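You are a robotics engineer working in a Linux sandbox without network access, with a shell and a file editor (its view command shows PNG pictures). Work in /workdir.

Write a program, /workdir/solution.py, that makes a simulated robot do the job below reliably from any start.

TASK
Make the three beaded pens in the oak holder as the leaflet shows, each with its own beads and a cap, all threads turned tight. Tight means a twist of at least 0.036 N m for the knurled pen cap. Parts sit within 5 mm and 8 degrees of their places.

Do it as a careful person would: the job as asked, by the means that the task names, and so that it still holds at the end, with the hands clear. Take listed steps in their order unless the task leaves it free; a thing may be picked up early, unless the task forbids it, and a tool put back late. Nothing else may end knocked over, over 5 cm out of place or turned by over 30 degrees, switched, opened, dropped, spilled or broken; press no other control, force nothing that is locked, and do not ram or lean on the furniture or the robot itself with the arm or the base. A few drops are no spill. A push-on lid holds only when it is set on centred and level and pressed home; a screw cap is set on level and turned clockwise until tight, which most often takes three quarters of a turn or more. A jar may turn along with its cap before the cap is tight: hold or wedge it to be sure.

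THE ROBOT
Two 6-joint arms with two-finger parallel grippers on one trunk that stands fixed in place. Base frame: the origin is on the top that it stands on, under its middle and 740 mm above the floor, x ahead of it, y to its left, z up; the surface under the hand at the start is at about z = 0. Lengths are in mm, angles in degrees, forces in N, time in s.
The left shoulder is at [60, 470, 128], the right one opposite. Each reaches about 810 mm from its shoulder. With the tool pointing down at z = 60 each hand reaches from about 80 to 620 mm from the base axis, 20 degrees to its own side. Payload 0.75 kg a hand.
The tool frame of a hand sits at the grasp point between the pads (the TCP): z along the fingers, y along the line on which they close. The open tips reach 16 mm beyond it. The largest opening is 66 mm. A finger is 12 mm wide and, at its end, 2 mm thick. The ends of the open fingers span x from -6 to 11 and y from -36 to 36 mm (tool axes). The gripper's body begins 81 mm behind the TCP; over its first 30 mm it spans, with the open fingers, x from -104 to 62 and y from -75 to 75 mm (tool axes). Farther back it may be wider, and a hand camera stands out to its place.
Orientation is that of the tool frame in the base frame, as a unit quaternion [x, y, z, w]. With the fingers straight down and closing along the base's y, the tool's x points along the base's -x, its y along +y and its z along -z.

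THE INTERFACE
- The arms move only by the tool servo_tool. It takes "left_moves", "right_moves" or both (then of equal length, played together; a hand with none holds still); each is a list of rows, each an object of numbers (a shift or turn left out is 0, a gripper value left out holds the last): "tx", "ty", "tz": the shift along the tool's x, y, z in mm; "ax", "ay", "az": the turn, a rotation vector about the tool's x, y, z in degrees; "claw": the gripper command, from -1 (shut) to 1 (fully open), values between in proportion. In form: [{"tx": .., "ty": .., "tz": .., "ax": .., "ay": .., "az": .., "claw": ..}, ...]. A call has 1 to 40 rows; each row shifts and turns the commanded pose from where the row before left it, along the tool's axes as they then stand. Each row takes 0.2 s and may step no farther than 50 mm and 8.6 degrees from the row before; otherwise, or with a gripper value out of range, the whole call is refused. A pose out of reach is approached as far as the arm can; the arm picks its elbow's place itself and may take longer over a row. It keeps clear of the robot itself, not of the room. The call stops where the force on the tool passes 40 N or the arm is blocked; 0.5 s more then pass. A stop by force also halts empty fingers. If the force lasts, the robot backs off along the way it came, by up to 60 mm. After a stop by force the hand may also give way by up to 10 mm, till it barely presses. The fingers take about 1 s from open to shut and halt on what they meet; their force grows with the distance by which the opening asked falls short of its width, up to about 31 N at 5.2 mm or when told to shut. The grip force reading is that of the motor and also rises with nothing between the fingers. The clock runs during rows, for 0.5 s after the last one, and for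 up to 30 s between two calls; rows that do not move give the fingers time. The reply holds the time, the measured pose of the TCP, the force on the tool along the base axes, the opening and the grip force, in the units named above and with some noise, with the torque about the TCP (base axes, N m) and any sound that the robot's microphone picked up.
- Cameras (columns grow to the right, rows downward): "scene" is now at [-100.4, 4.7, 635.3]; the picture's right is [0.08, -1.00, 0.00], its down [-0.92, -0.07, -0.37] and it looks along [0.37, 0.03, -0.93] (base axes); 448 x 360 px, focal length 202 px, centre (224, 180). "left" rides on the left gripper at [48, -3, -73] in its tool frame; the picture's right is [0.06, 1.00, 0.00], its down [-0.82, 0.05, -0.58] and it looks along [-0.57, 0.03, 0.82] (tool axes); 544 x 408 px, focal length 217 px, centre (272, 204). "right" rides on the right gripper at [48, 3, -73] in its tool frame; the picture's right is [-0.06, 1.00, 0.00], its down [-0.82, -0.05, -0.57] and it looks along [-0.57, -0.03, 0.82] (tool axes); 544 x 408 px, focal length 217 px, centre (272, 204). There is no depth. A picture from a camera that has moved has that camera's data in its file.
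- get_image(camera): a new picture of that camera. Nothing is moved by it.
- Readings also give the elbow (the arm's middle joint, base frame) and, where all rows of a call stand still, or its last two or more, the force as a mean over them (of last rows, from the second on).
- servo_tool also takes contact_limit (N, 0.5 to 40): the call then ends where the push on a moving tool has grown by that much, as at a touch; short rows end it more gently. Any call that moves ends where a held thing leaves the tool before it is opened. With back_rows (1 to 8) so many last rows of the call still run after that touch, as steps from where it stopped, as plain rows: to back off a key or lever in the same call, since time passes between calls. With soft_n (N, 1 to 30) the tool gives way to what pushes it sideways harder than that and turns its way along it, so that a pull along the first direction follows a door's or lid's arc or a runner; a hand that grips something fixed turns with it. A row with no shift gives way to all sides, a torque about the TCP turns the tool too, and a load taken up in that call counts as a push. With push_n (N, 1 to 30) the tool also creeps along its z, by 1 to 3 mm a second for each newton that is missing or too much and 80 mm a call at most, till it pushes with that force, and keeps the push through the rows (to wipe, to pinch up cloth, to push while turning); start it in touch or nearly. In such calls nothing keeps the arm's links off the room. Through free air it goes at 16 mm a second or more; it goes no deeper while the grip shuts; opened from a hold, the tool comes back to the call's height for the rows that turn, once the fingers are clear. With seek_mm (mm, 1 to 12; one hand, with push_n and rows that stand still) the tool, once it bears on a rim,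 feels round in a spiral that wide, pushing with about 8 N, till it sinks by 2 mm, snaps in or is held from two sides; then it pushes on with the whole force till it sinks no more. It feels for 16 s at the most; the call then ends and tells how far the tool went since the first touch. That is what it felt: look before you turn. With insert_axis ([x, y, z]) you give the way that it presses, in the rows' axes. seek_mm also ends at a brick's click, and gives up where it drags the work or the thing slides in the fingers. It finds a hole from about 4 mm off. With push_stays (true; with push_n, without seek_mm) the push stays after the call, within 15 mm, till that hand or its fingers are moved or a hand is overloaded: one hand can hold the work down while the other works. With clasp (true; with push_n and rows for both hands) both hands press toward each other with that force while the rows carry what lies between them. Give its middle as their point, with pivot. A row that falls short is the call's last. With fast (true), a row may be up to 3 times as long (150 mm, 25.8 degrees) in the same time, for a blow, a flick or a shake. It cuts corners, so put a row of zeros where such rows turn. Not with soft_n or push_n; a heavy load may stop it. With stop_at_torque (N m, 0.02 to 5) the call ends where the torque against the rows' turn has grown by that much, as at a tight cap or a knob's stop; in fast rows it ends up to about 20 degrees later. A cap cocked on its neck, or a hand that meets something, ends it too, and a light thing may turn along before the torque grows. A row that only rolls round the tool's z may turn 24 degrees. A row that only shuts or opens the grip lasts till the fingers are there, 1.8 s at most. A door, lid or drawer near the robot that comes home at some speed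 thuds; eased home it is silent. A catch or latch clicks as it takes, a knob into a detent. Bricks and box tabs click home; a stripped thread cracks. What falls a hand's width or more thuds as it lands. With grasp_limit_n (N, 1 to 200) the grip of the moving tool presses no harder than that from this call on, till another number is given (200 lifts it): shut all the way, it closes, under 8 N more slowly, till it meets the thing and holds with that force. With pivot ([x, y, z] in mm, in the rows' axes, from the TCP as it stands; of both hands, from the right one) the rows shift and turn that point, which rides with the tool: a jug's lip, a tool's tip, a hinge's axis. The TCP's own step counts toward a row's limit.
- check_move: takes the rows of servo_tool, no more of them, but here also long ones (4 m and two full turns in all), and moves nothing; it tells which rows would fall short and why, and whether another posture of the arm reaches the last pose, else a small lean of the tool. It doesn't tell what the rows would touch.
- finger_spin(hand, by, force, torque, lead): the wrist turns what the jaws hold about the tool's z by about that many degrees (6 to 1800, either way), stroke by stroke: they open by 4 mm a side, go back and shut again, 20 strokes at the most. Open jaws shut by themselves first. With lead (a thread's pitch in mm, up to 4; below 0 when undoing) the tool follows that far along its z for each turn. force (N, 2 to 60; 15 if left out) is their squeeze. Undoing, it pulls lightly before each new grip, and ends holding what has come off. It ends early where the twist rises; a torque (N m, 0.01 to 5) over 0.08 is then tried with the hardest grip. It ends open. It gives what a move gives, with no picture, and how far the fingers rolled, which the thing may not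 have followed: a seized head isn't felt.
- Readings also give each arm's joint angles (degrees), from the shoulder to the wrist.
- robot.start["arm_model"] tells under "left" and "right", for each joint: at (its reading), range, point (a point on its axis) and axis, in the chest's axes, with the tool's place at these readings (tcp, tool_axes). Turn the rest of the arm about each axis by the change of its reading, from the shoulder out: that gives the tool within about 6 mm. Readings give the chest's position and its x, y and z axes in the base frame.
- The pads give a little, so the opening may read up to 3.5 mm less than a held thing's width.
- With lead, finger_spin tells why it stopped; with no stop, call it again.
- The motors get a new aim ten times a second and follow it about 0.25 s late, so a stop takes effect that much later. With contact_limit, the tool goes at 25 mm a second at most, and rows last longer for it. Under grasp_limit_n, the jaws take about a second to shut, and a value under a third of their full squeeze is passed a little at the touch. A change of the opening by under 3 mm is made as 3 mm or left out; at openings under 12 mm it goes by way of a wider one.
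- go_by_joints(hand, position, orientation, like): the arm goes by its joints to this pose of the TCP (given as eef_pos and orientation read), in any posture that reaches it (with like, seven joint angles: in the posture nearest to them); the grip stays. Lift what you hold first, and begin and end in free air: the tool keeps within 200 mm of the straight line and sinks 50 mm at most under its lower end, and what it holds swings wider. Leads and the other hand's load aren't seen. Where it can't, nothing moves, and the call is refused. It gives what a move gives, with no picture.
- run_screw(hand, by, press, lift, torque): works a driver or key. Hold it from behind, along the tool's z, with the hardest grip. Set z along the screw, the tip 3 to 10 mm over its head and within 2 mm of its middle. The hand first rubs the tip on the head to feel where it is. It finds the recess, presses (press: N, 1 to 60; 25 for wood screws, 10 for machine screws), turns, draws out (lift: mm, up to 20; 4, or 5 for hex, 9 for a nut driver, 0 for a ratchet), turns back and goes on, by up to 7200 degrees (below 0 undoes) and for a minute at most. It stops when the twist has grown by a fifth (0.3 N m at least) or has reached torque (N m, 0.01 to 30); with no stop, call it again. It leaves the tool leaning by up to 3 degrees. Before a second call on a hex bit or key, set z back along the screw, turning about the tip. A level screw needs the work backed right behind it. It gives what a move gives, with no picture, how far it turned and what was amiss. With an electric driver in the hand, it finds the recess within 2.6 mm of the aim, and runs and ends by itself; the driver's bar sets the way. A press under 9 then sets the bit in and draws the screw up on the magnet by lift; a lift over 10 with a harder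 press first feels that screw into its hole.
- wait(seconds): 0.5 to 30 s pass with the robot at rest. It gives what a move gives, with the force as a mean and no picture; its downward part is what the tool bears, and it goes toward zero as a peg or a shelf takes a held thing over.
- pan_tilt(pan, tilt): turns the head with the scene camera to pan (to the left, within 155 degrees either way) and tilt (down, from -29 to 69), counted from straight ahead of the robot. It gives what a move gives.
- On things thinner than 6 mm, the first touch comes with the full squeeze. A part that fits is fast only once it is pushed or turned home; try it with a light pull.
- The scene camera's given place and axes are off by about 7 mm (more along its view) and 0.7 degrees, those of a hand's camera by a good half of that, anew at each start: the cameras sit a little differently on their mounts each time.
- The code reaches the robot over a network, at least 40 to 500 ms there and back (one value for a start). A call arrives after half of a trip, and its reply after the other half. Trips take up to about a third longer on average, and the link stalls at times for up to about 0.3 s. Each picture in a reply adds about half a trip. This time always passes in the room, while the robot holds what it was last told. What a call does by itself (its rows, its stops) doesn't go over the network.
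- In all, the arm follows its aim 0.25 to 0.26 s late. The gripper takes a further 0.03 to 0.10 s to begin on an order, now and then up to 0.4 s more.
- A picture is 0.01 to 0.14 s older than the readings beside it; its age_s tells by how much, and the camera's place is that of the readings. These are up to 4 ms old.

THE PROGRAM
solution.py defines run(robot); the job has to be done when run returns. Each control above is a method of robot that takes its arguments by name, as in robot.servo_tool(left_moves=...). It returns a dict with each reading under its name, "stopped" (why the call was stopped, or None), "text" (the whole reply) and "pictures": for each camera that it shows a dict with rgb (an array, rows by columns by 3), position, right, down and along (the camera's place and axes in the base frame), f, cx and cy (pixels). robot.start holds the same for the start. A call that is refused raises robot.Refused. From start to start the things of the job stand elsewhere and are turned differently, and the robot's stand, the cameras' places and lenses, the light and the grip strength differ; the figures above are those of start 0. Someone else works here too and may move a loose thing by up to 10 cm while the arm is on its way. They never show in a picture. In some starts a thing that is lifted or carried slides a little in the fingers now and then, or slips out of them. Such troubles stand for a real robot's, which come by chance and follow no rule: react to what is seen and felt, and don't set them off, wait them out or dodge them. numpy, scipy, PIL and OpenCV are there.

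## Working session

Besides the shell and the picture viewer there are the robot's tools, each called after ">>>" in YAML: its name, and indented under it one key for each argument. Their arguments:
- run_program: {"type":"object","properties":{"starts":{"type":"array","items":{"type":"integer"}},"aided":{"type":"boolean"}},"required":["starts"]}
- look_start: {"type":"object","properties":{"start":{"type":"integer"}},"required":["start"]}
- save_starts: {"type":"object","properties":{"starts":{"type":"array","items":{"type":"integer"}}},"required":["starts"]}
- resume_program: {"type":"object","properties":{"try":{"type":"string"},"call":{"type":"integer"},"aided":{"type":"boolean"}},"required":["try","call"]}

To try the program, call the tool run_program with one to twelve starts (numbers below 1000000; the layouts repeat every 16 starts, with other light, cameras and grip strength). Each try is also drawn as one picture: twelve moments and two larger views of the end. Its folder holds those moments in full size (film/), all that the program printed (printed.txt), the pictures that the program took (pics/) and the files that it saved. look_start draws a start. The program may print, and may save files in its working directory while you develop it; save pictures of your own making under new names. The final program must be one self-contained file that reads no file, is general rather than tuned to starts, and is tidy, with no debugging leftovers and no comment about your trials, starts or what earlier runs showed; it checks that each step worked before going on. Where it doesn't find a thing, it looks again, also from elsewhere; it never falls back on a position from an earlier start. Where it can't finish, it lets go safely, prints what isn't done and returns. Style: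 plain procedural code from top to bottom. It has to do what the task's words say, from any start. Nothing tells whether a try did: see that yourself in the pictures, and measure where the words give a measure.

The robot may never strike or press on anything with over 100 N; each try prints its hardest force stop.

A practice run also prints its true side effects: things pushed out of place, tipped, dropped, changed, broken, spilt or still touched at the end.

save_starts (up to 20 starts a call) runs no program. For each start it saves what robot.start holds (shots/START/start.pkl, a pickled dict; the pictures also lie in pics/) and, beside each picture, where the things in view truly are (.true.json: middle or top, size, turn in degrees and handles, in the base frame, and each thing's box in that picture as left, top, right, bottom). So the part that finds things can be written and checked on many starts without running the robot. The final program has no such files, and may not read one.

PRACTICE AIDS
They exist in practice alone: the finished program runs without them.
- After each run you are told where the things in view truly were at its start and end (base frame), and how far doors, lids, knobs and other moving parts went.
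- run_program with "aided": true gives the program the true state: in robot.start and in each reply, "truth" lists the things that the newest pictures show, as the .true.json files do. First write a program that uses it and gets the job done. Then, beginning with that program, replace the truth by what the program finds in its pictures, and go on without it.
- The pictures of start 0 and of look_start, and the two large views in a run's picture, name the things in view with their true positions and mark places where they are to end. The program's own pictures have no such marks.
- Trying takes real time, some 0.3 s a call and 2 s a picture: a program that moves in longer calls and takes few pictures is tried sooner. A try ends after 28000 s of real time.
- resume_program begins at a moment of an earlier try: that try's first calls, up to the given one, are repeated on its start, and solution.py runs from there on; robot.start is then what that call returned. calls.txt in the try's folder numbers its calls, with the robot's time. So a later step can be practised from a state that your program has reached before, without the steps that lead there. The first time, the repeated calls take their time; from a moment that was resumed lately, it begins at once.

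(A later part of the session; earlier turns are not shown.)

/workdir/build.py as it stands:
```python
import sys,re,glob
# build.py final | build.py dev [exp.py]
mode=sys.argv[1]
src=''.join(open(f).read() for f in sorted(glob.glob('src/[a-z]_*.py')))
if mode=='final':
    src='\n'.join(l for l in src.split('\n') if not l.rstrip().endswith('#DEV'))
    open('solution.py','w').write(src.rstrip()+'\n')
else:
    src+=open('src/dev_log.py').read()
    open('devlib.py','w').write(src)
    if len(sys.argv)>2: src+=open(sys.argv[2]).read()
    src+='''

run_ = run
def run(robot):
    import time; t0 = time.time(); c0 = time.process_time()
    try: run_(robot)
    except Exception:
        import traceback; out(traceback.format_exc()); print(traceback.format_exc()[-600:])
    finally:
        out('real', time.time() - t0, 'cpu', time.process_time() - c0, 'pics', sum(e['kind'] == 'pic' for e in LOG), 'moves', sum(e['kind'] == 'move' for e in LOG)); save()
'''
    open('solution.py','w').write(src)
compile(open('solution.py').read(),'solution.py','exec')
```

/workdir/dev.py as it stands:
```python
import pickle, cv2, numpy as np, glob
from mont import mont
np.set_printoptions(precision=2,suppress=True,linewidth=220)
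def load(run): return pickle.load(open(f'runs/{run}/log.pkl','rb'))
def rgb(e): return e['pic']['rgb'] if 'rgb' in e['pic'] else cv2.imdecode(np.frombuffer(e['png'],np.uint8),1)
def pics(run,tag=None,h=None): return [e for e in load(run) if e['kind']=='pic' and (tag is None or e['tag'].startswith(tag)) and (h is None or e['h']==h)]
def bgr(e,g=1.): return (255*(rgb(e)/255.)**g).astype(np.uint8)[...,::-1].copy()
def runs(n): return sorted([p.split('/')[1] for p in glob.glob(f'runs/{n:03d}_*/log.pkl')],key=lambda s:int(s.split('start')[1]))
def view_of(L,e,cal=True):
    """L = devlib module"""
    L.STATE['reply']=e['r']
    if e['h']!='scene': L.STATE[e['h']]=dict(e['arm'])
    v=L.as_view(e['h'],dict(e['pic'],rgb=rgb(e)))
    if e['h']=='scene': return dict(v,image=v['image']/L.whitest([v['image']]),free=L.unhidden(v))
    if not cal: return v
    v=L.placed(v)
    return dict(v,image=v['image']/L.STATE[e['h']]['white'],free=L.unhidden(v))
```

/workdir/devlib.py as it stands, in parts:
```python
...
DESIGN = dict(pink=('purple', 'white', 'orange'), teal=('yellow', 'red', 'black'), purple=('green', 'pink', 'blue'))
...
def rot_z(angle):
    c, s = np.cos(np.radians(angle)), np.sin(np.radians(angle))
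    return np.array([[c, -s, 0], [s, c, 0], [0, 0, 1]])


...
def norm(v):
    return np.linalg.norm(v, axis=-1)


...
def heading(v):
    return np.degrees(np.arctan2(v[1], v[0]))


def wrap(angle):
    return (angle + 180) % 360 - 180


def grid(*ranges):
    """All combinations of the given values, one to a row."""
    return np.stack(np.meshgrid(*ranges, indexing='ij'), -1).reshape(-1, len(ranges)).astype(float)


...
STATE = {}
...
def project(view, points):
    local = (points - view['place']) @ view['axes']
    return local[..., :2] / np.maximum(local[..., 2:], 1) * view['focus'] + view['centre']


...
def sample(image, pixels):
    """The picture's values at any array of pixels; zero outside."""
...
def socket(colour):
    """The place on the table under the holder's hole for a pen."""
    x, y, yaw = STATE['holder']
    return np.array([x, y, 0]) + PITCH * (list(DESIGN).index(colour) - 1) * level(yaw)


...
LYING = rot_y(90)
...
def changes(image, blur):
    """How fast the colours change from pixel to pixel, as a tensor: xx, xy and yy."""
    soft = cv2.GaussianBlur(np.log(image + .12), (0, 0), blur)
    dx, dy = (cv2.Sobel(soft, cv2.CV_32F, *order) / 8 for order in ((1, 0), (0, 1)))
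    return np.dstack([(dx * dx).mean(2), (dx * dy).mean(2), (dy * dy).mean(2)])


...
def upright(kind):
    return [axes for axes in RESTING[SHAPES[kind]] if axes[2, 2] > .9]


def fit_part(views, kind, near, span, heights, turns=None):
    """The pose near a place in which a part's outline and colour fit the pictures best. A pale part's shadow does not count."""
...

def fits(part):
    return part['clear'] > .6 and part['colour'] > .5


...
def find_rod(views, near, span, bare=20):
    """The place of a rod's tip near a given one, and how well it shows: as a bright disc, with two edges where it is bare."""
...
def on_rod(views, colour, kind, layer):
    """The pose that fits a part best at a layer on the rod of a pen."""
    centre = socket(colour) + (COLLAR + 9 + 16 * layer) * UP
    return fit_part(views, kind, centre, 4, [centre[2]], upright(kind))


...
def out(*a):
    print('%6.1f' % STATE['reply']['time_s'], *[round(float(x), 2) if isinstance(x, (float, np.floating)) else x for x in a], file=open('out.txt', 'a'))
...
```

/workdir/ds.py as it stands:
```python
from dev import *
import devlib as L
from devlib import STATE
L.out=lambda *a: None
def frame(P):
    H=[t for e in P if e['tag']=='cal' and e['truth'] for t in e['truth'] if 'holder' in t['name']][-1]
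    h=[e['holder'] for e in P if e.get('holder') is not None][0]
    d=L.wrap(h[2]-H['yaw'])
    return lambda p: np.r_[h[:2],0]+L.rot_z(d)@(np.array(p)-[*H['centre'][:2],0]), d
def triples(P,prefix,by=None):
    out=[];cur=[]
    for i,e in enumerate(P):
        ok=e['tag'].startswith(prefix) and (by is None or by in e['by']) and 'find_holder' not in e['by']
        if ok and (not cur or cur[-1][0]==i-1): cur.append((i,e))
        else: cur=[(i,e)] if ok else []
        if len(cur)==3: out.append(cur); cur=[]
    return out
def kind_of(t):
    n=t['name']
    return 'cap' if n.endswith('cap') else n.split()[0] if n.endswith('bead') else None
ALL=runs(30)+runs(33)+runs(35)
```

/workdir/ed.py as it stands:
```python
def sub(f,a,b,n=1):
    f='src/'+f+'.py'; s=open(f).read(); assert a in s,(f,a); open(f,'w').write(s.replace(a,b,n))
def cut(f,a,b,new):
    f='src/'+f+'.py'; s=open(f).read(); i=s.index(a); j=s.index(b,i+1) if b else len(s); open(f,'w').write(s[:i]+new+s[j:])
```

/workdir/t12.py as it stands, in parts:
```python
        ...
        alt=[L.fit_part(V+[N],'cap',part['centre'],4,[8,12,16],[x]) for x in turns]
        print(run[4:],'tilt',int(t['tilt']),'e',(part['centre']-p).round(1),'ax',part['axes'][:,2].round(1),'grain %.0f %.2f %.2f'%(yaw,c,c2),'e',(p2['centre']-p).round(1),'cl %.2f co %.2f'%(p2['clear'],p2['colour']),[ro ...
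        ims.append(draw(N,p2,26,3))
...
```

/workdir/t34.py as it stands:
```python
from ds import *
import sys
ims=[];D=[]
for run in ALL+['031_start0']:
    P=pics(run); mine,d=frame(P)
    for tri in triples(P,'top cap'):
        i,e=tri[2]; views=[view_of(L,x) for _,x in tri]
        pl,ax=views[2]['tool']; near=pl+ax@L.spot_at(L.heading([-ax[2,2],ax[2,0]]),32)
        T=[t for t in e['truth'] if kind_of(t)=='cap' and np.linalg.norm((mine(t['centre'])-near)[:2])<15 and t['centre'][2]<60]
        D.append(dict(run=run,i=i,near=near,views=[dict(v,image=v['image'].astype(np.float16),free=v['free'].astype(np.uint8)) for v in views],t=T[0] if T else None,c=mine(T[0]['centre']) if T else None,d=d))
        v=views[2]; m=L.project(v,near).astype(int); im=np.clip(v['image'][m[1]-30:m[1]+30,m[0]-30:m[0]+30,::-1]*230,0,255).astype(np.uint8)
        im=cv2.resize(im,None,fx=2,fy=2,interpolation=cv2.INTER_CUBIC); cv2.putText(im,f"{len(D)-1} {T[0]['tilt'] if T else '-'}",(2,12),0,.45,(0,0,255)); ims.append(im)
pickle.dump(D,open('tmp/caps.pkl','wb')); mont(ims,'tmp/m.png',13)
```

View /workdir/tmp/m.png

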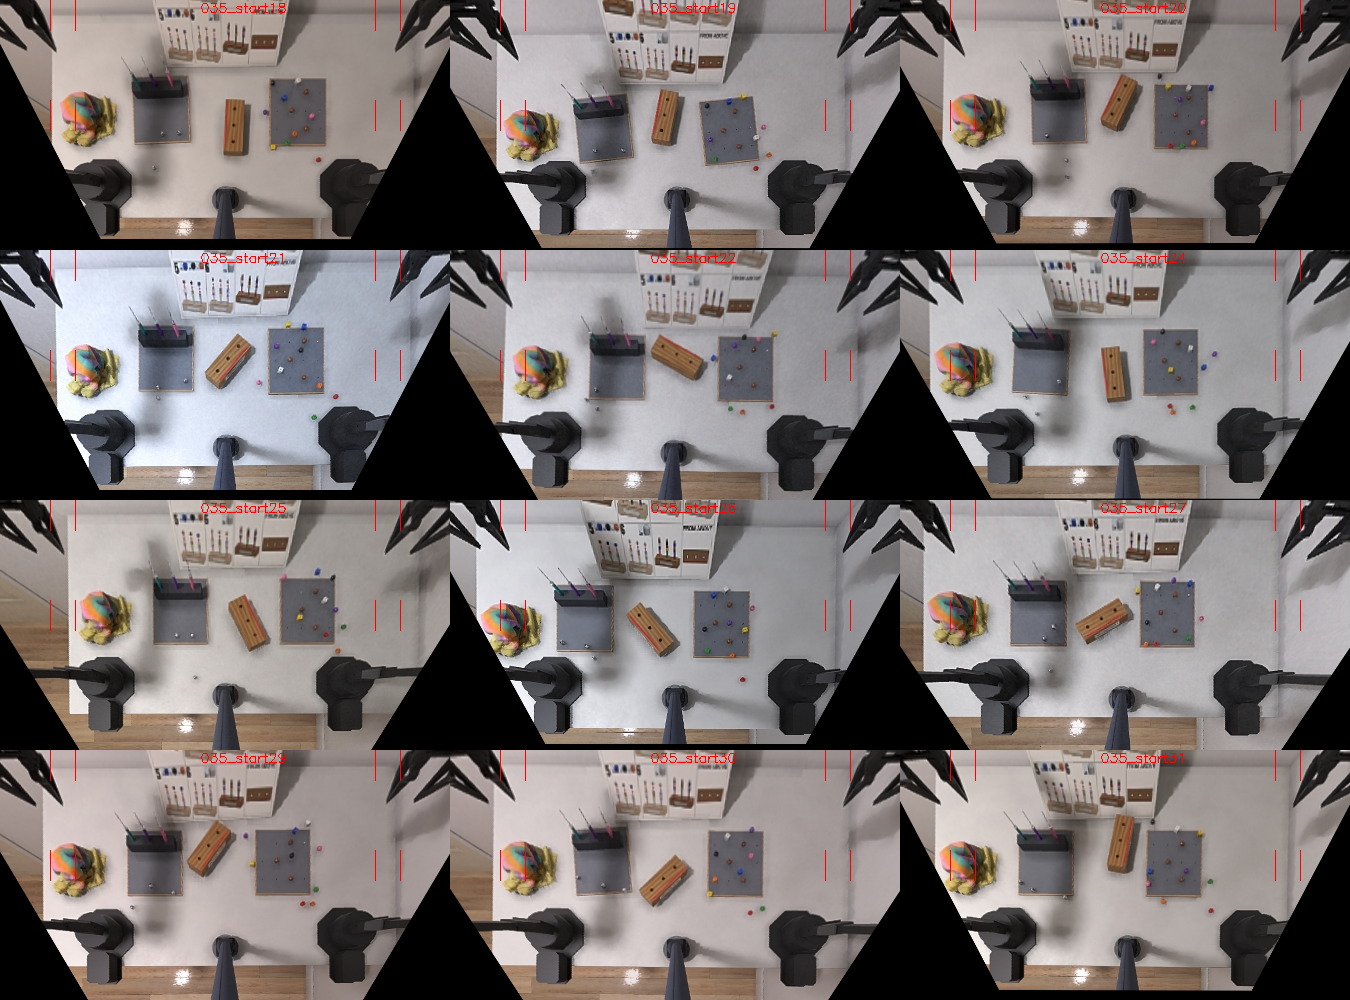

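```bash
cd /workdir; sed -i "s/ALL+\['031_start0'\]/ALL/" t34.py; python t34.py
```

```text
(no output)
```

View /workdir/tmp/m.png

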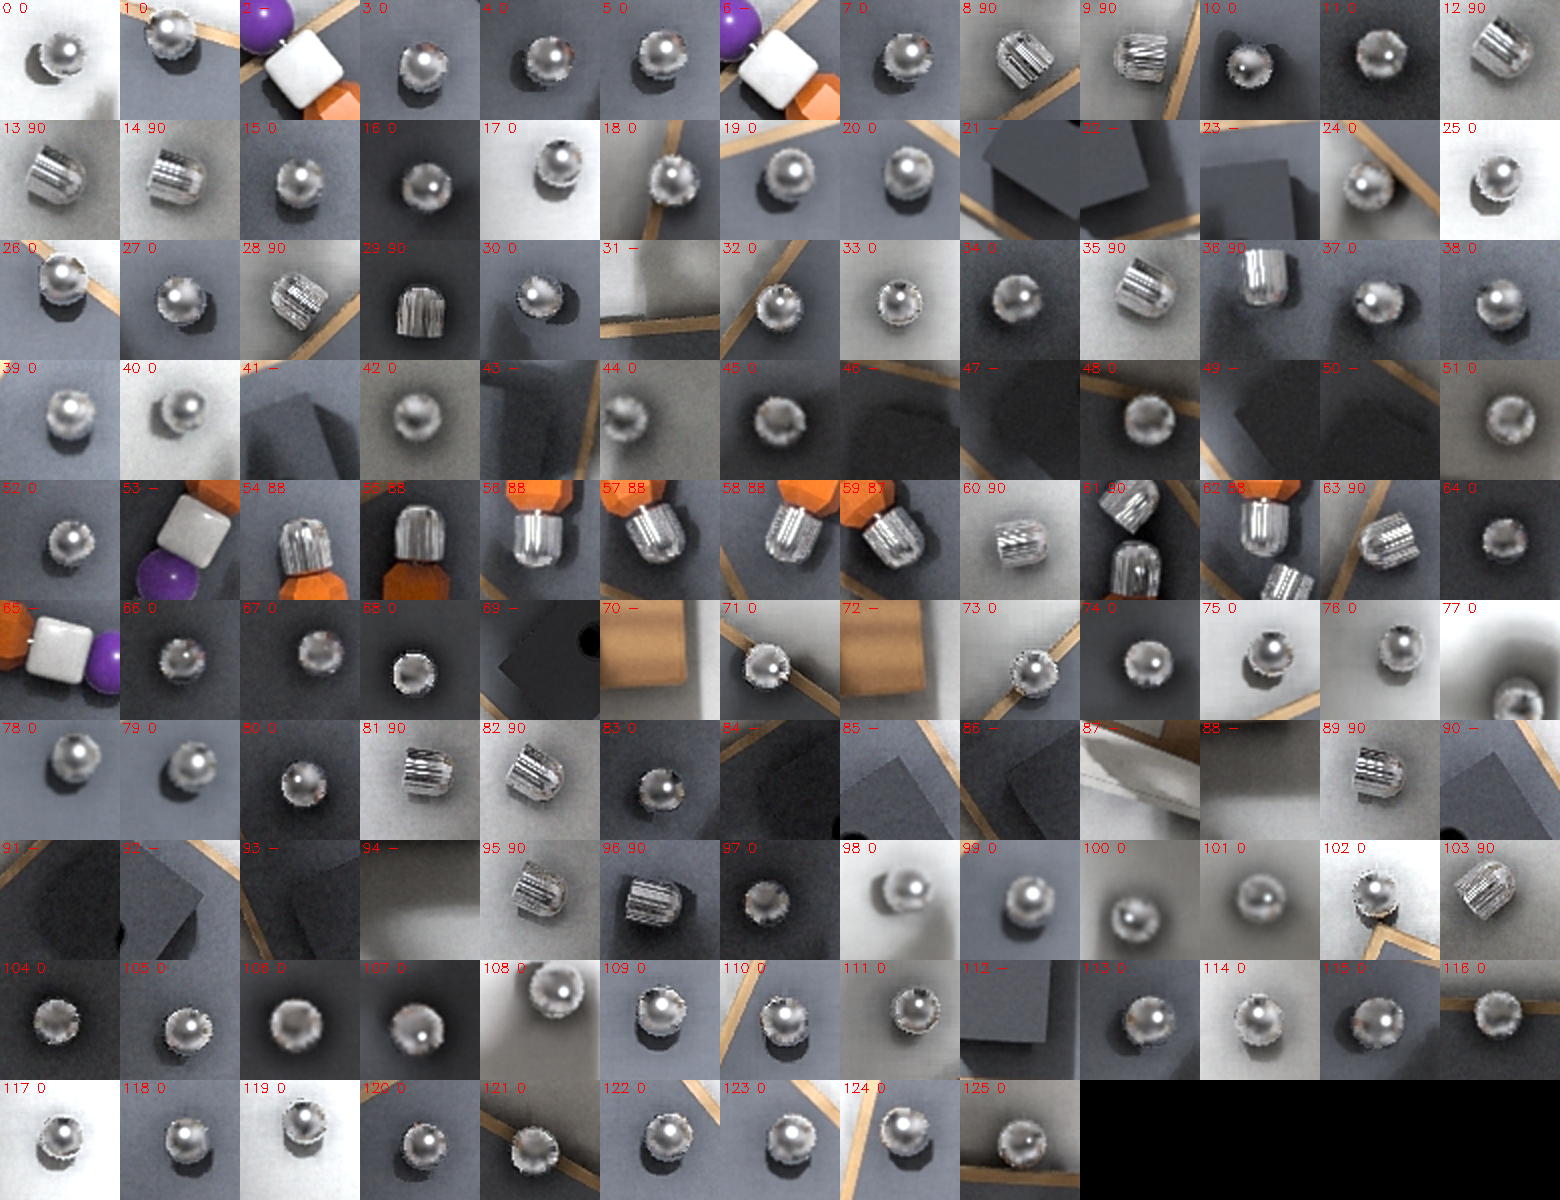

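```bash
cd /workdir; cat > t35.py <<'E'
from ds import *
D=pickle.load(open('tmp/caps.pkl','rb'))
def grain(view,centre):
    steps=np.arange(-12,12.1,.4)
    flat=L.sample(view['image'],L.project(view,centre+L.grid(steps,steps,[4]).reshape(61,61,3)))
    T=L.changes(flat,.7); w=L.norm(L.grid(steps,steps)).reshape(61,61)<5
    yy,xy,xx=T[w].mean(0)
    return np.sqrt(xx+yy),np.hypot(xx-yy,2*xy)/(xx+yy),L.heading([xx-yy,2*xy])/2+90
R=[]
for n,d in enumerate(D):
    V=[dict(v,image=v['image'].astype(np.float32),free=v['free'].astype(np.float32)) for v in d['views']]
    near=d['near']*[1,1,0]+[0,0,12 if d['near'][2]<35 else 57]
    p=L.fit_part(V,'cap',near,9,near[2]+np.array([-4,0,4]))
    g=[grain(v,p['centre']) for v in V]
    R.append((-1 if d['t'] is None else d['t']['tilt'],n,p['clear'],p['colour'],p['axes'][:,2],np.array(g),None if d['t'] is None else (L.wrap(d['t']['yaw']+d['d']),p['centre']-d['c'])))
pickle.dump(R,open('tmp/r35.pkl','wb'))
U=[r for r in R if r[0]==0]
print('upright strength',np.percentile([r[5][2,0] for r in U],[0,5,50,100]).round(3),'coh',np.percentile([r[5][2,1] for r in U],[0,50,95,100]),'clear',np.percentile([r[2] for r in U],[0,5,50]),'col',np.percentile([r[3] for r in U],[0,5,50]))
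for r in sorted(R,key=lambda r:r[0]):
    if r[0]!=0 or r[4][2]<.9 or r[2]<.62 or r[5][2,1]>.4: print(r[0],r[1],'%.2f %.2f'%r[2:4],r[4].round(1),'head %4.0f'%L.heading(r[4]),'str %.3f'%r[5][2,0],'coh',r[5][:,1],'dir',r[5][:,2].round(), '' if r[6] is None else (round(r[6][0]),r[6][1].round(1)))
E
time python t35.py
```

```text
upright strength [0.07 0.07 0.1  0.13] coh [0.02 0.22 0.39 0.5 ] clear [0.54 0.59 0.81] col [0.55 0.88 1.  ]
-1 2 0.89 1.00 [-1.  -0.1  0. ] head -176 str 0.010 coh [0.4  0.78 0.71] dir [135. 164.  12.] 
-1 6 0.96 1.00 [ 0. -1.  0.] head  -88 str 0.008 coh [0.23 0.43 0.58] dir [ 12. 160.  22.] 
-1 21 0.41 1.00 [ 1. -0.  0.] head   -2 str 0.004 coh [0.04 0.32 0.02] dir [123. 162.   3.] 
-1 22 0.57 1.00 [-1. -0.  0.] head -178 str 0.004 coh [0.33 0.16 0.27] dir [175.  88. 162.] 
-1 23 0.40 1.00 [-1.   0.1  0. ] head  176 str 0.004 coh [0.15 0.12 0.1 ] dir [ 46. 168.   4.] 
-1 31 0.42 1.00 [-0.1 -1.   0. ] head  -94 str 0.020 coh [0.65 0.55 0.2 ] dir [100.  96. 156.] 
-1 41 0.43 1.00 [0.4 0.9 0. ] head   64 str 0.012 coh [0.86 0.09 0.13] dir [ 92.  29. 103.] 
-1 43 0.37 0.57 [-1.  -0.2  0. ] head -170 str 0.022 coh [0.29 0.94 0.54] dir [60. 92. 80.] 
-1 46 0.37 0.12 [-1.  -0.2  0. ] head -169 str 0.032 coh [0.94 0.33 0.85] dir [179.  11.   0.] 
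-1 47 0.35 0.30 [ 1.  -0.1  0. ] head   -5 str 0.030 coh [0.86 0.95 0.57] dir [ 12. 177.  14.] 
-1 49 0.34 0.41 [-0.9 -0.3  0. ] head -161 str 0.026 coh [0.87 0.97 0.8 ] dir [  1. 177. 155.] 
-1 50 0.28 0.59 [-0.8 -0.5  0. ] head -148 str 0.042 coh [0.92 0.37 0.9 ] dir [175. 105.   0.] 
-1 53 0.89 1.00 [-0.9  0.5  0. ] head  152 str 0.016 coh [0.86 0.54 0.35] dir [169.   2.  41.] 
-1 65 1.01 1.00 [ 0.7 -0.7  0. ] head  -45 str 0.009 coh [0.49 0.79 0.41] dir [ 72. 156.  37.] 
-1 69 0.29 0.40 [1.  0.1 0. ] head    3 str 0.054 coh [0.8  0.29 0.33] dir [177. 132. 154.] 
-1 70 0.30 1.00 [0. 0. 1.] head    0 str 0.022 coh [0.81 0.85 0.62] dir [103.  26.  96.] 
-1 72 0.25 1.00 [0.4 0.9 0. ] head   67 str 0.037 coh [0.99 0.87 0.91] dir [131.  25. 107.] 
-1 84 0.33 0.07 [0.6 0.8 0. ] head   52 str 0.039 coh [0.42 0.15 0.73] dir [  7. 162.  14.] 
-1 85 0.38 1.00 [ 0.1 -1.   0. ] head  -86 str 0.011 coh [0.81 0.24 0.06] dir [  6. 114.  61.] 
-1 86 0.24 0.48 [ 0.8 -0.6  0. ] head  -38 str 0.026 coh [0.87 0.15 0.56] dir [ 97. 174.  86.] 
-1 87 0.43 1.00 [-0. -1.  0.] head  -92 str 0.041 coh [0.73 0.89 0.82] dir [55. 64. 63.] 
-1 88 0.43 1.00 [-1.   0.2  0. ] head  168 str 0.012 coh [0.48 0.33 0.45] dir [ 6.  4. 14.] 
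-1 90 0.36 1.00 [-0.2 -1.   0. ] head -103 str 0.012 coh [0.71 0.62 0.1 ] dir [ 7. 97. 78.] 
-1 91 0.30 0.25 [-1.  -0.2  0. ] head -167 str 0.017 coh [0.29 0.58 0.24] dir [20. 49. 37.] 
-1 92 0.42 1.00 [ 0.1 -1.   0. ] head  -84 str 0.030 coh [0.14 0.03 0.5 ] dir [125.  32.  88.] 
-1 93 0.24 0.24 [-0.6 -0.8  0. ] head -128 str 0.029 coh [0.83 0.16 0.33] dir [ 95. 112.  80.] 
-1 94 0.43 1.00 [ 1.  -0.2  0. ] head  -13 str 0.012 coh [0.17 0.44 0.5 ] dir [ 66. 175.   3.] 
-1 112 0.57 1.00 [-0.  1.  0.] head   91 str 0.006 coh [0.81 0.07 0.06] dir [89. 73. 66.] 
0 33 0.64 1.00 [-0.1 -1.   0. ] head  -93 str 0.117 coh [0.08 0.18 0.13] dir [12. 35. 37.] (57, array([-2.9, -1.3,  3.6]))
0 40 0.54 1.00 [0. 0. 1.] head    0 str 0.085 coh [0.22 0.13 0.09] dir [ 6. 11. 31.] (66, array([1.8, 2.1, 2. ]))
0 42 1.02 1.00 [0. 0. 1.] head    0 str 0.085 coh [0.45 0.57 0.45] dir [ 91.  95. 100.] (166, array([1.3, 1.4, 1.2]))
0 44 0.63 1.00 [0. 0. 1.] head    0 str 0.087 coh [0.08 0.27 0.5 ] dir [19.  9. 91.] (66, array([1.4, 1.3, 9.8]))
0 48 1.16 1.00 [0. 0. 1.] head    0 str 0.075 coh [0.19 0.18 0.41] dir [135. 134. 120.] (-155, array([0.3, 0.2, 2.6]))
0 75 0.56 1.00 [ 0.7 -0.7  0. ] head  -44 str 0.107 coh [0.11 0.19 0.22] dir [66. 59. 70.] (19, array([6.6, 2.2, 2.6]))
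0 83 0.60 1.00 [0. 0. 1.] head    0 str 0.130 coh [0.11 0.2  0.1 ] dir [32. 74. 72.] (-137, array([-3.8, -1.8,  3.2]))
0 98 0.55 1.00 [0. 0. 1.] head    0 str 0.081 coh [0.23 0.18 0.05] dir [  6.   9. 150.] (66, array([2. , 0.6, 2. ]))
0 119 0.58 1.00 [ 0.6 -0.8  0. ] head  -50 str 0.116 coh [0.16 0.2  0.12] dir [34. 30. 33.] (107, array([-1.9, -1.7, -1. ]))
87 59 1.13 1.00 [-0.3 -0.9  0. ] head -109 str 0.088 coh [0.2  0.22 0.28] dir [ 74. 105.  99.] (161, array([-2.4, -1.5,  0.2]))
88 54 1.08 1.00 [-0.9  0.4  0. ] head  154 str 0.091 coh [0.48 0.46 0.37] dir [154. 153. 161.] (64, array([-3. , -0.9,  0.4]))
88 55 1.24 1.00 [-0.9  0.5  0. ] head  151 str 0.060 coh [0.53 0.89 0.74] dir [150. 151. 150.] (60, array([-2.9, -2.1,  0. ]))
88 56 1.07 1.00 [-0.8 -0.6  0. ] head -143 str 0.099 coh [0.38 0.56 0.5 ] dir [35. 35. 36.] (130, array([-2.5, -1.2, -1.2]))
88 57 1.12 1.00 [-0.7 -0.8  0. ] head -131 str 0.087 coh [0.43 0.17 0.22] dir [50. 51. 41.] (140, array([-1.9, -1.4,  1.2]))
88 58 1.11 1.00 [-0.8 -0.6  0. ] head -142 str 0.099 coh [0.57 0.49 0.59] dir [37. 32. 35.] (129, array([-2.8, -1.7,  1.2]))
88 62 1.13 1.00 [-0.8 -0.6  0. ] head -143 str 0.091 coh [0.51 0.34 0.5 ] dir [45. 40. 40.] (131, array([-2.7, -1.7,  0.8]))
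90 8 0.91 1.00 [-1.  -0.1  0. ] head -173 str 0.149 coh [0.48 0.73 0.7 ] dir [ 9.  8. 10.] (-83, array([-3.1, -2.1, -0.2]))
90 9 0.87 1.00 [-1.  -0.2  0. ] head -167 str 0.150 coh [0.44 0.75 0.75] dir [15. 15. 13.] (-83, array([-2.7, -2.2,  1.2]))
90 12 0.69 1.00 [1.  0.1 0. ] head    6 str 0.121 coh [0.57 0.65 0.65] dir [4. 3. 5.] (96, array([-3.5, -2.7,  1.4]))
90 13 0.63 1.00 [0. 0. 1.] head    0 str 0.116 coh [0.65 0.64 0.83] dir [2. 3. 5.] (96, array([-3.9, -3.5,  0. ]))
90 14 0.73 1.00 [1.  0.1 0. ] head    8 str 0.123 coh [0.35 0.73 0.73] dir [178.   4.   6.] (96, array([-4.2, -2.5, -2.2]))
90 28 0.92 1.00 [-1.  -0.1  0. ] head -173 str 0.131 coh [0.52 0.68 0.59] dir [10.  4.  7.] (-83, array([-2.9, -1.7, -1. ]))
90 29 1.25 1.00 [-1.  -0.2  0. ] head -168 str 0.084 coh [0.76 0.87 0.79] dir [10.  8. 11.] (-81, array([-2.2, -1.3, -1.2]))
90 35 0.74 1.00 [1.  0.1 0. ] head    5 str 0.112 coh [0.49 0.69 0.63] dir [3. 4. 2.] (96, array([-2., -2.,  0.]))
90 36 0.93 1.00 [-0.7 -0.7  0. ] head -133 str 0.086 coh [0.22 0.25 0.4 ] dir [43. 26. 44.] (-42, array([-0.9, -1.3, -2.8]))
90 60 0.70 1.00 [1.  0.2 0. ] head   13 str 0.103 coh [0.34 0.59 0.56] dir [180.   4.   4.] (-77, array([-2.4, -2.6, -0.2]))
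90 61 1.24 1.00 [-0.6 -0.8  0. ] head -130 str 0.110 coh [0.36 0.74 0.39] dir [46. 51. 47.] (-79, array([ 9. , 15.1,  3. ]))
90 63 1.16 1.00 [-0.7 -0.7  0. ] head -134 str 0.102 coh [0.55 0.66 0.49] dir [37. 42. 42.] (-46, array([-3. , -2. ,  1.6]))
90 81 0.70 1.00 [0. 0. 1.] head    0 str 0.151 coh [0.74 0.77 0.8 ] dir [6. 7. 4.] (96, array([-4.3, -4. , -2.2]))
90 82 0.73 1.00 [1.  0.1 0. ] head    5 str 0.139 coh [0.73 0.61 0.79] dir [179. 177. 179.] (91, array([-3.4, -4.1, -2. ]))
90 89 0.69 1.00 [0. 0. 1.] head    0 str 0.134 coh [0.62 0.76 0.73] dir [  3.   1. 180.] (91, array([-3.9, -5.1,  0.2]))
90 95 0.66 1.00 [0. 0. 1.] head    0 str 0.110 coh [0.81 0.77 0.68] dir [169. 169. 169.] (79, array([-4.1, -4.6, -2.2]))
90 96 0.81 0.94 [-0.5  0.9  0. ] head  121 str 0.116 coh [0.78 0.54 0.87] dir [107. 117. 108.] (19, array([-3.1,  0.4, -0.4]))
90 103 0.85 1.00 [1.  0.2 0. ] head   13 str 0.099 coh [0.37 0.82 0.65] dir [11. 12. 14.] (-77, array([-2.3, -3.1,  1.8]))
real	0m37.023s
user	0m37.284s
sys	0m0.308s
```

```bash
cd /workdir; cat > t36.py <<'E'
from ds import *
D=pickle.load(open('tmp/caps.pkl','rb')); R=pickle.load(open('tmp/r35.pkl','rb'))
steps=np.arange(-12,12.1,.4); G=L.grid(steps,steps,[5]).reshape(61,61,3); rad=L.norm(G[...,:2])
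F={}
for r,d in zip(R,D):
    if r[0]<0 or r[1]==61: continue
    V=[dict(v,image=v['image'].astype(np.float32),free=v['free'].astype(np.float32)) for v in d['views']]
    c=d['c']+r[6][1]; c[2]=d['c'][2]
    flats=[L.sample(v['image'],L.project(v,c+G)) for v in V]
    for blur in (.5,.8,1.2):
      Ts=[L.changes(f,blur) for f in flats]
      for w in (4,5,6):
        for mode in ('sum','norm','pix'):
            if mode=='sum': T=sum(t[rad<w].mean(0) for t in Ts)
            if mode=='norm': T=sum(t[rad<w].mean(0)/t[rad<w].mean(0)[::2].sum() for t in Ts)
            if mode=='pix': T=sum((t/(t[...,::2].sum(2,keepdims=True)+.002))[rad<w].mean(0) for t in Ts)
            yy,xy,xx=T
            F.setdefault((blur,w,mode),[]).append((r[0]>45,np.hypot(xx-yy,2*xy)/(xx+yy),r[1]))
for k,v in F.items():
    v=np.array(v); u=np.sort(v[v[:,0]==0,1])[::-1][:5]; l=np.sort(v[v[:,0]==1,1])[:6]
    print(k,u,l)
E
time python t36.py
```

```text
(0.5, 4, 'sum') [0.49 0.41 0.41 0.38 0.36] [0.22 0.22 0.31 0.46 0.53 0.56]
(0.5, 4, 'norm') [0.5  0.42 0.4  0.39 0.37] [0.22 0.22 0.31 0.45 0.5  0.53]
(0.5, 4, 'pix') [0.42 0.39 0.37 0.35 0.34] [0.2  0.26 0.28 0.29 0.34 0.35]
(0.5, 5, 'sum') [0.47 0.32 0.32 0.31 0.31] [0.26 0.33 0.43 0.48 0.51 0.53]
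(0.5, 5, 'norm') [0.48 0.33 0.32 0.31 0.3 ] [0.25 0.32 0.43 0.47 0.51 0.51]
(0.5, 5, 'pix') [0.37 0.29 0.27 0.26 0.26] [0.28 0.3  0.31 0.32 0.35 0.36]
(0.5, 6, 'sum') [0.42 0.29 0.28 0.28 0.27] [0.27 0.38 0.5  0.51 0.54 0.55]
(0.5, 6, 'norm') [0.43 0.28 0.28 0.27 0.27] [0.27 0.37 0.49 0.5  0.51 0.54]
(0.5, 6, 'pix') [0.33 0.25 0.25 0.25 0.23] [0.3  0.32 0.34 0.35 0.36 0.37]
(0.8, 4, 'sum') [0.5  0.44 0.43 0.43 0.39] [0.12 0.23 0.24 0.34 0.46 0.52]
(0.8, 4, 'norm') [0.51 0.45 0.44 0.41 0.4 ] [0.12 0.21 0.24 0.34 0.45 0.46]
(0.8, 4, 'pix') [0.42 0.41 0.39 0.36 0.36] [0.17 0.22 0.24 0.24 0.28 0.31]
(0.8, 5, 'sum') [0.48 0.34 0.34 0.33 0.32] [0.2  0.25 0.37 0.42 0.43 0.46]
(0.8, 5, 'norm') [0.49 0.34 0.34 0.33 0.32] [0.19 0.25 0.37 0.41 0.43 0.46]
(0.8, 5, 'pix') [0.38 0.31 0.28 0.28 0.26] [0.24 0.28 0.28 0.31 0.32 0.32]
(0.8, 6, 'sum') [0.43 0.28 0.27 0.27 0.27] [0.22 0.33 0.45 0.45 0.49 0.51]
(0.8, 6, 'norm') [0.44 0.28 0.27 0.27 0.27] [0.21 0.32 0.45 0.45 0.48 0.49]
(0.8, 6, 'pix') [0.34 0.25 0.24 0.24 0.24] [0.27 0.3  0.34 0.35 0.36 0.37]
(1.2, 4, 'sum') [0.51 0.51 0.46 0.45 0.45] [0.06 0.21 0.22 0.28 0.37 0.47]
(1.2, 4, 'norm') [0.52 0.5  0.46 0.46 0.44] [0.06 0.21 0.22 0.26 0.37 0.41]
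(1.2, 4, 'pix') [0.45 0.43 0.41 0.39 0.39] [0.15 0.17 0.19 0.2  0.23 0.26]
(1.2, 5, 'sum') [0.5  0.37 0.37 0.36 0.35] [0.16 0.18 0.3  0.34 0.35 0.38]
(1.2, 5, 'norm') [0.51 0.37 0.36 0.36 0.35] [0.16 0.16 0.3  0.34 0.35 0.38]
(1.2, 5, 'pix') [0.39 0.33 0.31 0.31 0.28] [0.18 0.24 0.26 0.27 0.28 0.28]
(1.2, 6, 'sum') [0.44 0.32 0.26 0.26 0.25] [0.17 0.28 0.4  0.41 0.44 0.47]
(1.2, 6, 'norm') [0.45 0.33 0.27 0.26 0.25] [0.17 0.27 0.39 0.4  0.44 0.46]
(1.2, 6, 'pix') [0.35 0.27 0.25 0.25 0.24] [0.23 0.31 0.33 0.33 0.34 0.35]
real	0m1.967s
user	0m1.824s
sys	0m0.309s
```

```bash
cd /workdir; python - <<'E'
from ed import *
sub('d_parts','''def fits(part):''','''def fit_cap(views, near, heights):
    """The pose of a cap near a place. It is shiny all over, and where it lies, the lines of its knurl run along its axis."""
    steps = np.arange(-8, 8.1, .4)
    top = grid(steps, steps, [5]).reshape(41, 41, 3)
    standing = fit_part(views, 'cap', near, 9, heights, upright('cap'))
    tensors = [changes(sample(view['image'], project(view, standing['centre'] + top)), .5) for view in views]
    yy, xy, xx = np.mean(tensors, 0)[norm(top[..., :2]) < 6].mean(0)
    axis = heading([xx - yy, 2 * xy]) / 2 + 90
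    lying = fit_part(views, 'cap', near, 9, heights, [rot_z(axis + yaw) @ LYING for yaw in (0, 180)])
    cap = lying if lying['score'] + np.hypot(xx - yy, 2 * xy) / (xx + yy) - .38 > standing['score'] else standing
    out('   cap', np.sqrt(xx + yy), np.hypot(xx - yy, 2 * xy) / (xx + yy), standing['score'], lying['score'])  #DEV
    return dict(cap, clear=cap['clear'] + 3 * min(np.sqrt(xx + yy) - .05, .05))


def fits(part):''')
E
python build.py dev exp.py; cat > t37.py <<'E'
from ds import *
D=pickle.load(open('tmp/caps.pkl','rb'))
last=[]; L.out=lambda *a: last.append(a[1:])
R=[]
for n,d in enumerate(D):
    V=[dict(v,image=v['image'].astype(np.float32),free=v['free'].astype(np.float32)) for v in d['views']]
    near=d['near']*[1,1,0]+[0,0,12 if d['near'][2]<35 else 57]
    p=L.fit_cap(V,near,near[2]+np.array([-4,0,4])); a=np.array(last[-1])
    R.append((-1 if d['t'] is None else d['t']['tilt'],n,p['clear'],p['colour'],p['axes'][:,2],a,a[3]+a[1]-.38-a[2],None if d['t'] is None else (L.wrap(L.heading(p['axes'][:,2])-d['t']['yaw']-d['d']),p['centre']-d['c'])))
U=[r for r in R if r[0]==0]
print('upright clear',np.percentile([r[2] for r in U],[0,5,50]),'margin',np.sort([r[6] for r in U])[::-1][:8],'tex',min(r[5][0] for r in U))
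for r in sorted(R,key=lambda r:r[0]):
    if r[0]>0 or r[0]<0 and r[2]>.4 or r[0]==0 and (r[6]>-.1 or L.norm(r[7][1][:2])>4.5 or r[2]<.7): print(r[0],r[1],'%.2f %.2f'%r[2:4],r[5].round(3),'margin %.2f'%r[6], '' if r[7] is None else (round(r[7][0]),r[7][1].round(1)))
E
time python t37.py
```

```text
upright clear [0.63 0.76 0.96] margin [-0.2  -0.21 -0.21 -0.23 -0.23 -0.25 -0.26 -0.27] tex 0.07234727591276169
-1 2 0.94 1.00 [0.07 0.83 1.67 1.89] margin 0.66 
-1 6 0.75 1.00 [0.02 0.57 1.66 1.85] margin 0.38 
-1 49 0.41 0.40 [0.08 0.7  1.14 1.09] margin 0.28 
-1 53 0.94 1.00 [0.08 0.66 1.68 1.86] margin 0.46 
-1 65 0.79 1.00 [0.06 0.27 1.75 1.82] margin -0.05 
-1 112 0.44 1.00 [0.02 0.2  1.53 1.57] margin -0.14 
0 19 1.00 1.00 [0.1  0.01 1.82 1.65] margin -0.54 (51, array([4.1, 2.1, 3.2]))
0 20 0.97 1.00 [0.09 0.05 1.82 1.62] margin -0.53 (-117, array([5. , 2. , 3.2]))
0 40 0.63 1.00 [0.08 0.12 1.51 1.46] margin -0.31 (-66, array([1.8, 2.1, 2. ]))
0 73 0.96 1.00 [0.12 0.06 1.78 1.66] margin -0.45 (-69, array([-4.9, -2.3, -0.8]))
0 75 0.85 1.00 [0.11 0.12 1.46 1.46] margin -0.27 (-19, array([6.9, 1.6, 6.6]))
0 76 0.88 1.00 [0.12 0.14 1.5  1.46] margin -0.29 (-98, array([6.3, 2.9, 3.2]))
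0 98 0.63 1.00 [0.08 0.1  1.5  1.42] margin -0.36 (-66, array([2. , 0.6, 2. ]))
0 102 0.92 1.00 [0.12 0.21 1.52 1.4 ] margin -0.28 (-74, array([-3.8, -3.7,  2. ]))
0 123 0.98 1.00 [0.11 0.07 1.8  1.63] margin -0.47 (-116, array([8.6, 2.3, 2.8]))
0 124 0.94 1.00 [0.11 0.09 1.78 1.66] margin -0.41 (52, array([6.9, 2.5, 2.4]))
0 125 1.17 1.00 [0.1  0.19 2.02 1.76] margin -0.45 (108, array([ 4.9,  2.9, -2.8]))
87 59 1.27 1.00 [0.09 0.27 1.95 2.13] margin 0.07 (90, array([-2.4, -1.5,  0.2]))
88 54 1.23 1.00 [0.11 0.38 1.86 2.06] margin 0.20 (89, array([-3. , -0.9,  0.4]))
88 55 1.37 1.00 [0.09 0.75 1.95 2.24] margin 0.67 (91, array([-2.9, -2.1,  0.2]))
88 56 1.21 1.00 [0.11 0.57 1.86 2.06] margin 0.40 (87, array([-2.5, -1.2, -1.2]))
88 57 1.26 1.00 [0.1  0.51 1.9  2.12] margin 0.35 (87, array([-1.8, -1.5,  1.2]))
88 58 1.26 1.00 [0.11 0.55 1.89 2.11] margin 0.39 (90, array([-2.7, -1.8,  1.2]))
88 62 1.27 1.00 [0.1  0.58 1.92 2.13] margin 0.41 (86, array([-2.7, -1.7,  1. ]))
90 8 1.06 1.00 [0.14 0.62 1.69 1.86] margin 0.41 (-89, array([-3. , -2.1, -0.2]))
90 9 1.02 1.00 [0.14 0.73 1.68 1.81] margin 0.48 (-84, array([-2.7, -2.2,  1.2]))
90 12 0.84 1.00 [0.11 0.66 1.56 1.62] margin 0.34 (-93, array([-3.5, -2.8,  1.6]))
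90 13 0.87 1.00 [0.11 0.74 1.58 1.62] margin 0.39 (-86, array([-3.1, -2.7,  1.8]))
90 14 0.89 1.00 [0.11 0.65 1.6  1.66] margin 0.33 (-89, array([-4.2, -2.6, -2.2]))
90 28 1.07 1.00 [0.14 0.65 1.69 1.89] margin 0.46 (-90, array([-2.9, -1.7, -1. ]))
90 29 1.39 1.00 [0.1  0.82 2.09 2.24] margin 0.59 (-87, array([-2.2, -1.3, -1.2]))
90 35 0.89 1.00 [0.11 0.63 1.6  1.65] margin 0.30 (-92, array([-2.1, -2.1,  0.2]))
90 36 1.06 1.00 [0.09 0.57 1.81 1.93] margin 0.31 (-91, array([-0.9, -1.3, -2.6]))
90 60 0.85 1.00 [0.11 0.52 1.61 1.67] margin 0.20 (90, array([-2.4, -2.6, -0.2]))
90 61 1.39 1.00 [0.11 0.67 1.98 2.23] margin 0.54 (-51, array([ 9. , 15.1,  3. ]))
90 63 1.32 1.00 [0.1  0.59 2.04 2.16] margin 0.33 (-88, array([-3. , -2. ,  1.6]))
90 81 0.85 1.00 [0.15 0.81 1.61 1.53] margin 0.35 (87, array([-5.6, -7.2, -1.4]))
90 82 0.88 1.00 [0.14 0.68 1.54 1.63] margin 0.39 (-85, array([-3.3, -4.1, -1.6]))
90 89 0.88 1.00 [0.14 0.75 1.63 1.6 ] margin 0.35 (-91, array([-3.9, -4.6, -2. ]))
90 95 0.84 1.00 [0.13 0.75 1.63 1.63] margin 0.37 (-86, array([-3.9, -4.1, -2.2]))
90 96 0.91 1.00 [0.13 0.59 1.7  1.71] margin 0.22 (-86, array([-1.4, -0.6,  4. ]))
90 103 1.00 1.00 [0.15 0.68 1.75 1.82] margin 0.37 (89, array([-2.3, -3.1,  1.8]))
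real	0m32.678s
user	0m33.068s
sys	0m0.589s
```

```bash
cd /workdir; cat > t38.py <<'E'
from ds import *
import sys
R=[]
for run in (runs(33)+runs(35))[int(sys.argv[1])::2]:
    P=pics(run); mine,d=frame(P)
    for tri in triples(P,'rod '):
        i,e=tri[2]; _,colour,kind=e['tag'].split(); views=[view_of(L,x) for _,x in tri]
        STATE['holder']=e['holder']; layer=3 if kind=='cap' else L.DESIGN[colour].index(kind); s=L.socket(colour)
        tip,score=L.find_rod(views,s+143*L.UP,5)
        r=dict(run=run,i=i,colour=colour,kind=kind,layer=layer,tip=tip-s,score=score,neg=L.on_rod(views,colour,kind,layer))
        if layer:
            b=L.on_rod(views,colour,L.DESIGN[colour][layer-1],layer-1); r.update(b=b['centre']-s,bead=b)
            t2,s2=L.find_rod(views,np.r_[b['centre'][:2],143],2); r.update(tip2=t2-s,score2=s2)
        nxt=[x for x in P[i+1:i+3] if x['tag'].startswith('peck')]
        if nxt:
            v=view_of(L,nxt[0]); r['z']=(v['tool'][0]+v['tool'][1]@L.HELD)[2]
        R.append(r)
pickle.dump(R,open(f'tmp/rod{sys.argv[1]}.pkl','wb'))
E
time (python t38.py 0 & python t38.py 1; wait); python - <<'E'
from ds import *
R=sum([pickle.load(open(f'tmp/rod{k}.pkl','rb')) for k in (0,1)],[])
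for layer in (1,2):
    X=[r for r in R if r['layer']==layer and r.get('z',200)<146]
    b=np.array([r['b'][:2] for r in X]); t=np.array([r['tip'][:2] for r in X])
    for k in (1,1.15,1.3,1.5):
        e=L.norm(t-k*b); print(layer,len(X),k,np.percentile(e,[50,90,97,100]))
    for r in R:
        if r['layer']==layer and (L.norm((r['tip']-r['b'])[:2])>1.3 or r.get('z',200)>146 or L.norm(r['tip']-r['tip2'])>.8): print('  ',r['run'],r['i'],r['colour'],r['kind'],'tip',r['tip'],'%.2f'%r['score'],'b',r['b'][:2],'tip2',r['tip2'],'%.2f'%r['score2'],round(r.get('z',0)))
    print('bead below: clear',np.percentile([r['bead']['clear'] for r in X],[0,5,50]),'colour',np.percentile([r['bead']['colour'] for r in X],[0,5,50]))
X=[r for r in R if r['layer']==3]; print('bead below cap: clear',np.percentile([r['bead']['clear'] for r in X],[0,5,50]),'colour',np.percentile([r['bead']['colour'] for r in X],[0,5,50]))
print('negatives')
for k in L.SHAPES:
    X=[r for r in R if r['kind']==k]
    if X: print(k,len(X),'clear max %.2f colour max %.2f'%(max(r['neg']['clear'] for r in X),max(r['neg']['colour'] for r in X)),[(r['run'],r['colour'],round(r['neg']['clear'],2),round(r['neg']['colour'],2)) for r in X if r['neg']['clear']>.55 and r['neg']['colour']>.35][:8])
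E
```

```text
1 62 1 [0.5  1.   1.22 1.44]
1 62 1.15 [0.53 1.05 1.27 1.44]
1 62 1.3 [0.62 1.15 1.4  1.67]
1 62 1.5 [0.66 1.34 1.64 2.  ]
   033_start3 108 pink white tip [  3.    0.6 140.8] 1.23 b [1.8 1.4] tip2 [  2.9   0.5 140.7] 1.23 137
   033_start9 121 purple pink tip [  0.    2.5 143.7] 1.43 b [-0.4  1.5] tip2 [ -0.1   2.6 142.3] 1.44 142
   035_start22 131 purple pink tip [  1.1  -0.3 139.2] 1.30 b [0.8 0. ] tip2 [  1.2  -0.8 142.2] 1.24 136
   035_start25 110 teal red tip [  0.3   0.3 143. ] 1.64 b [0.2 0.3] tip2 [  0.2   0.3 143. ] 1.64 151
   035_start19 110 teal red tip [  0.2  -0.5 142.3] 1.69 b [0.  0.4] tip2 [  0.3  -0.5 141.5] 1.69 139
   035_start24 103 pink white tip [ -0.2   0.3 143. ] 1.61 b [0.  0.5] tip2 [ -0.1   0.2 141.5] 1.62 138
bead below: clear [0.58 0.82 0.93] colour [0.   0.82 1.  ]
2 78 1 [0.65 1.13 1.55 5.45]
2 78 1.15 [0.69 1.09 1.63 5.52]
2 78 1.3 [0.78 1.28 1.72 5.59]
2 78 1.5 [0.87 1.62 1.88 5.69]
   033_start0 147 teal black tip [  2.6   1.9 140.7] 0.77 b [-2.5 -3.8] tip2 [ -3.7  -1.8 145.6] 0.61 0
   033_start3 152 teal black tip [  0.2  -0.2 142.2] 1.67 b [-0.4 -0.5] tip2 [  0.5  -0.2 143. ] 1.66 137
   033_start5 243 teal black tip [  1.3   0.2 141.5] 1.65 b [ 0.9 -0.1] tip2 [  0.8   0.  143. ] 1.65 143
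   033_start5 267 teal black tip [  1.9  -0.2 140.7] 1.74 b [ 0.5 -1.1] tip2 [  1.9  -0.2 140.7] 1.74 145
   033_start5 303 teal black tip [  2.2   2.4 140. ] 1.54 b [1.9 2.2] tip2 [  1.2   2.3 142.2] 1.57 138
   033_start7 169 pink orange tip [ -0.5  -0.1 144.1] 1.28 b [-0.5 -0.1] tip2 [ -0.7  -0.5 145.3] 1.28 138
   035_start18 132 pink orange tip [  3.6  -3.4 146. ] 1.27 b [-0.2  0.5] tip2 [ -0.2   0.5 142.6] 1.30 141
   035_start20 168 teal black tip [ -0.5  -0.1 143. ] 1.87 b [0.3 0.3] tip2 [ -0.5  -0.1 143. ] 1.87 151
   035_start25 186 pink orange tip [  0.9   0.4 141.5] 1.34 b [1.2 0. ] tip2 [  0.9   0.4 142.3] 1.33 139
   035_start25 197 teal black tip [  1.2   0.3 143.4] 1.75 b [0.7 0.8] tip2 [  1.    0.3 142.6] 1.75 140
   035_start27 136 pink orange tip [  0.1  -1.9 145.6] 1.40 b [1.5 0.5] tip2 [  1.8  -0.4 142.2] 1.39 150
   035_start27 140 pink orange tip [  0.4  -0.8 145.2] 1.45 b [1.3 1. ] tip2 [  0.4  -0.8 145.2] 1.45 138
   035_start27 162 purple blue tip [  0.5   0.7 143.7] 1.32 b [-0.2  0.3] tip2 [  0.    0.6 142.3] 1.34 140
   033_start1 132 pink orange tip [  1.   -3.7 146.8] 1.52 b [-0.6  0. ] tip2 [ -1.4   0.8 140. ] 1.44 150
   033_start1 136 pink orange tip [ -1.2   2.8 144.1] 1.53 b [-0.5  2. ] tip2 [ -1.1   2.9 140.7] 1.58 139
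   033_start4 132 pink orange tip [  0.    1.6 143. ] 1.35 b [0. 1.] tip2 [  0.4   0.6 141.5] 1.36 142
   033_start4 168 teal black tip [  0.    0.1 142.2] 1.65 b [0.6 0.1] tip2 [  0.1   0.  140.8] 1.64 139
   033_start4 183 purple blue tip [ -0.1   0.2 141.5] 1.31 b [-0.2  0. ] tip2 [ -0.1  -0.8 140.7] 1.31 138
   033_start6 190 purple blue tip [  0.8   0.  141.9] 1.41 b [ 0.7 -0.5] tip2 [  0.8   0.4 139.6] 1.38 140
   033_start8 176 teal black tip [ -0.8   0.2 141.1] 1.88 b [-0.8 -1.1] tip2 [ -0.8   0.2 141.1] 1.88 143
   033_start8 184 teal black tip [ -2.3   2.2 142.2] 2.01 b [-1.8  1.4] tip2 [ -2.    2.5 141.1] 2.00 143
   033_start8 192 teal black tip [ -3.4   0.2 142.3] 1.70 b [-3.1  0.2] tip2 [ -3.5   0.2 142.3] 1.69 150
   033_start8 196 teal black tip [ -3.4   1.3 142.6] 1.74 b [-2.9  1.1] tip2 [ -3.    1.8 141.1] 1.74 143
   033_start8 200 teal black tip [ -0.1  -2.6 141.1] 1.83 b [-0.4 -2.6] tip2 [ -0.4  -2.1 139.2] 1.88 143
   033_start8 208 teal black tip [ -1.    0.9 140.7] 1.96 b [-0.5  0.3] tip2 [ -1.    0.9 140.7] 1.96 149
   033_start8 291 purple blue tip [ -0.8  -0.6 143.4] 1.59 b [-0.5 -0.5] tip2 [ -0.8  -0.6 143.4] 1.58 149
   035_start29 176 purple blue tip [  0.3  -0.6 141.9] 1.50 b [ 0.6 -0.8] tip2 [  0.2  -0.1 140.8] 1.49 138
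bead below: clear [0.78 0.83 0.91] colour [1. 1. 1.]
bead below cap: clear [0.34 0.37 0.91] colour [0. 0. 1.]
negatives
purple 48 clear max 0.47 colour max 0.00 []
pink 20 clear max 0.65 colour max 0.00 []
black 45 clear max 0.67 colour max 0.00 []
white 22 clear max 0.64 colour max 0.08 []
yellow 22 clear max 0.50 colour max 0.00 []
blue 19 clear max 0.59 colour max 0.00 []
orange 21 clear max 0.66 colour max 0.00 []
red 21 clear max 0.67 colour max 0.00 []
green 22 clear max 0.51 colour max 0.00 []
cap 131 clear max 0.77 colour max 1.00 []
real	1m12.899s
user	2m11.555s
sys	0m1.371s
```

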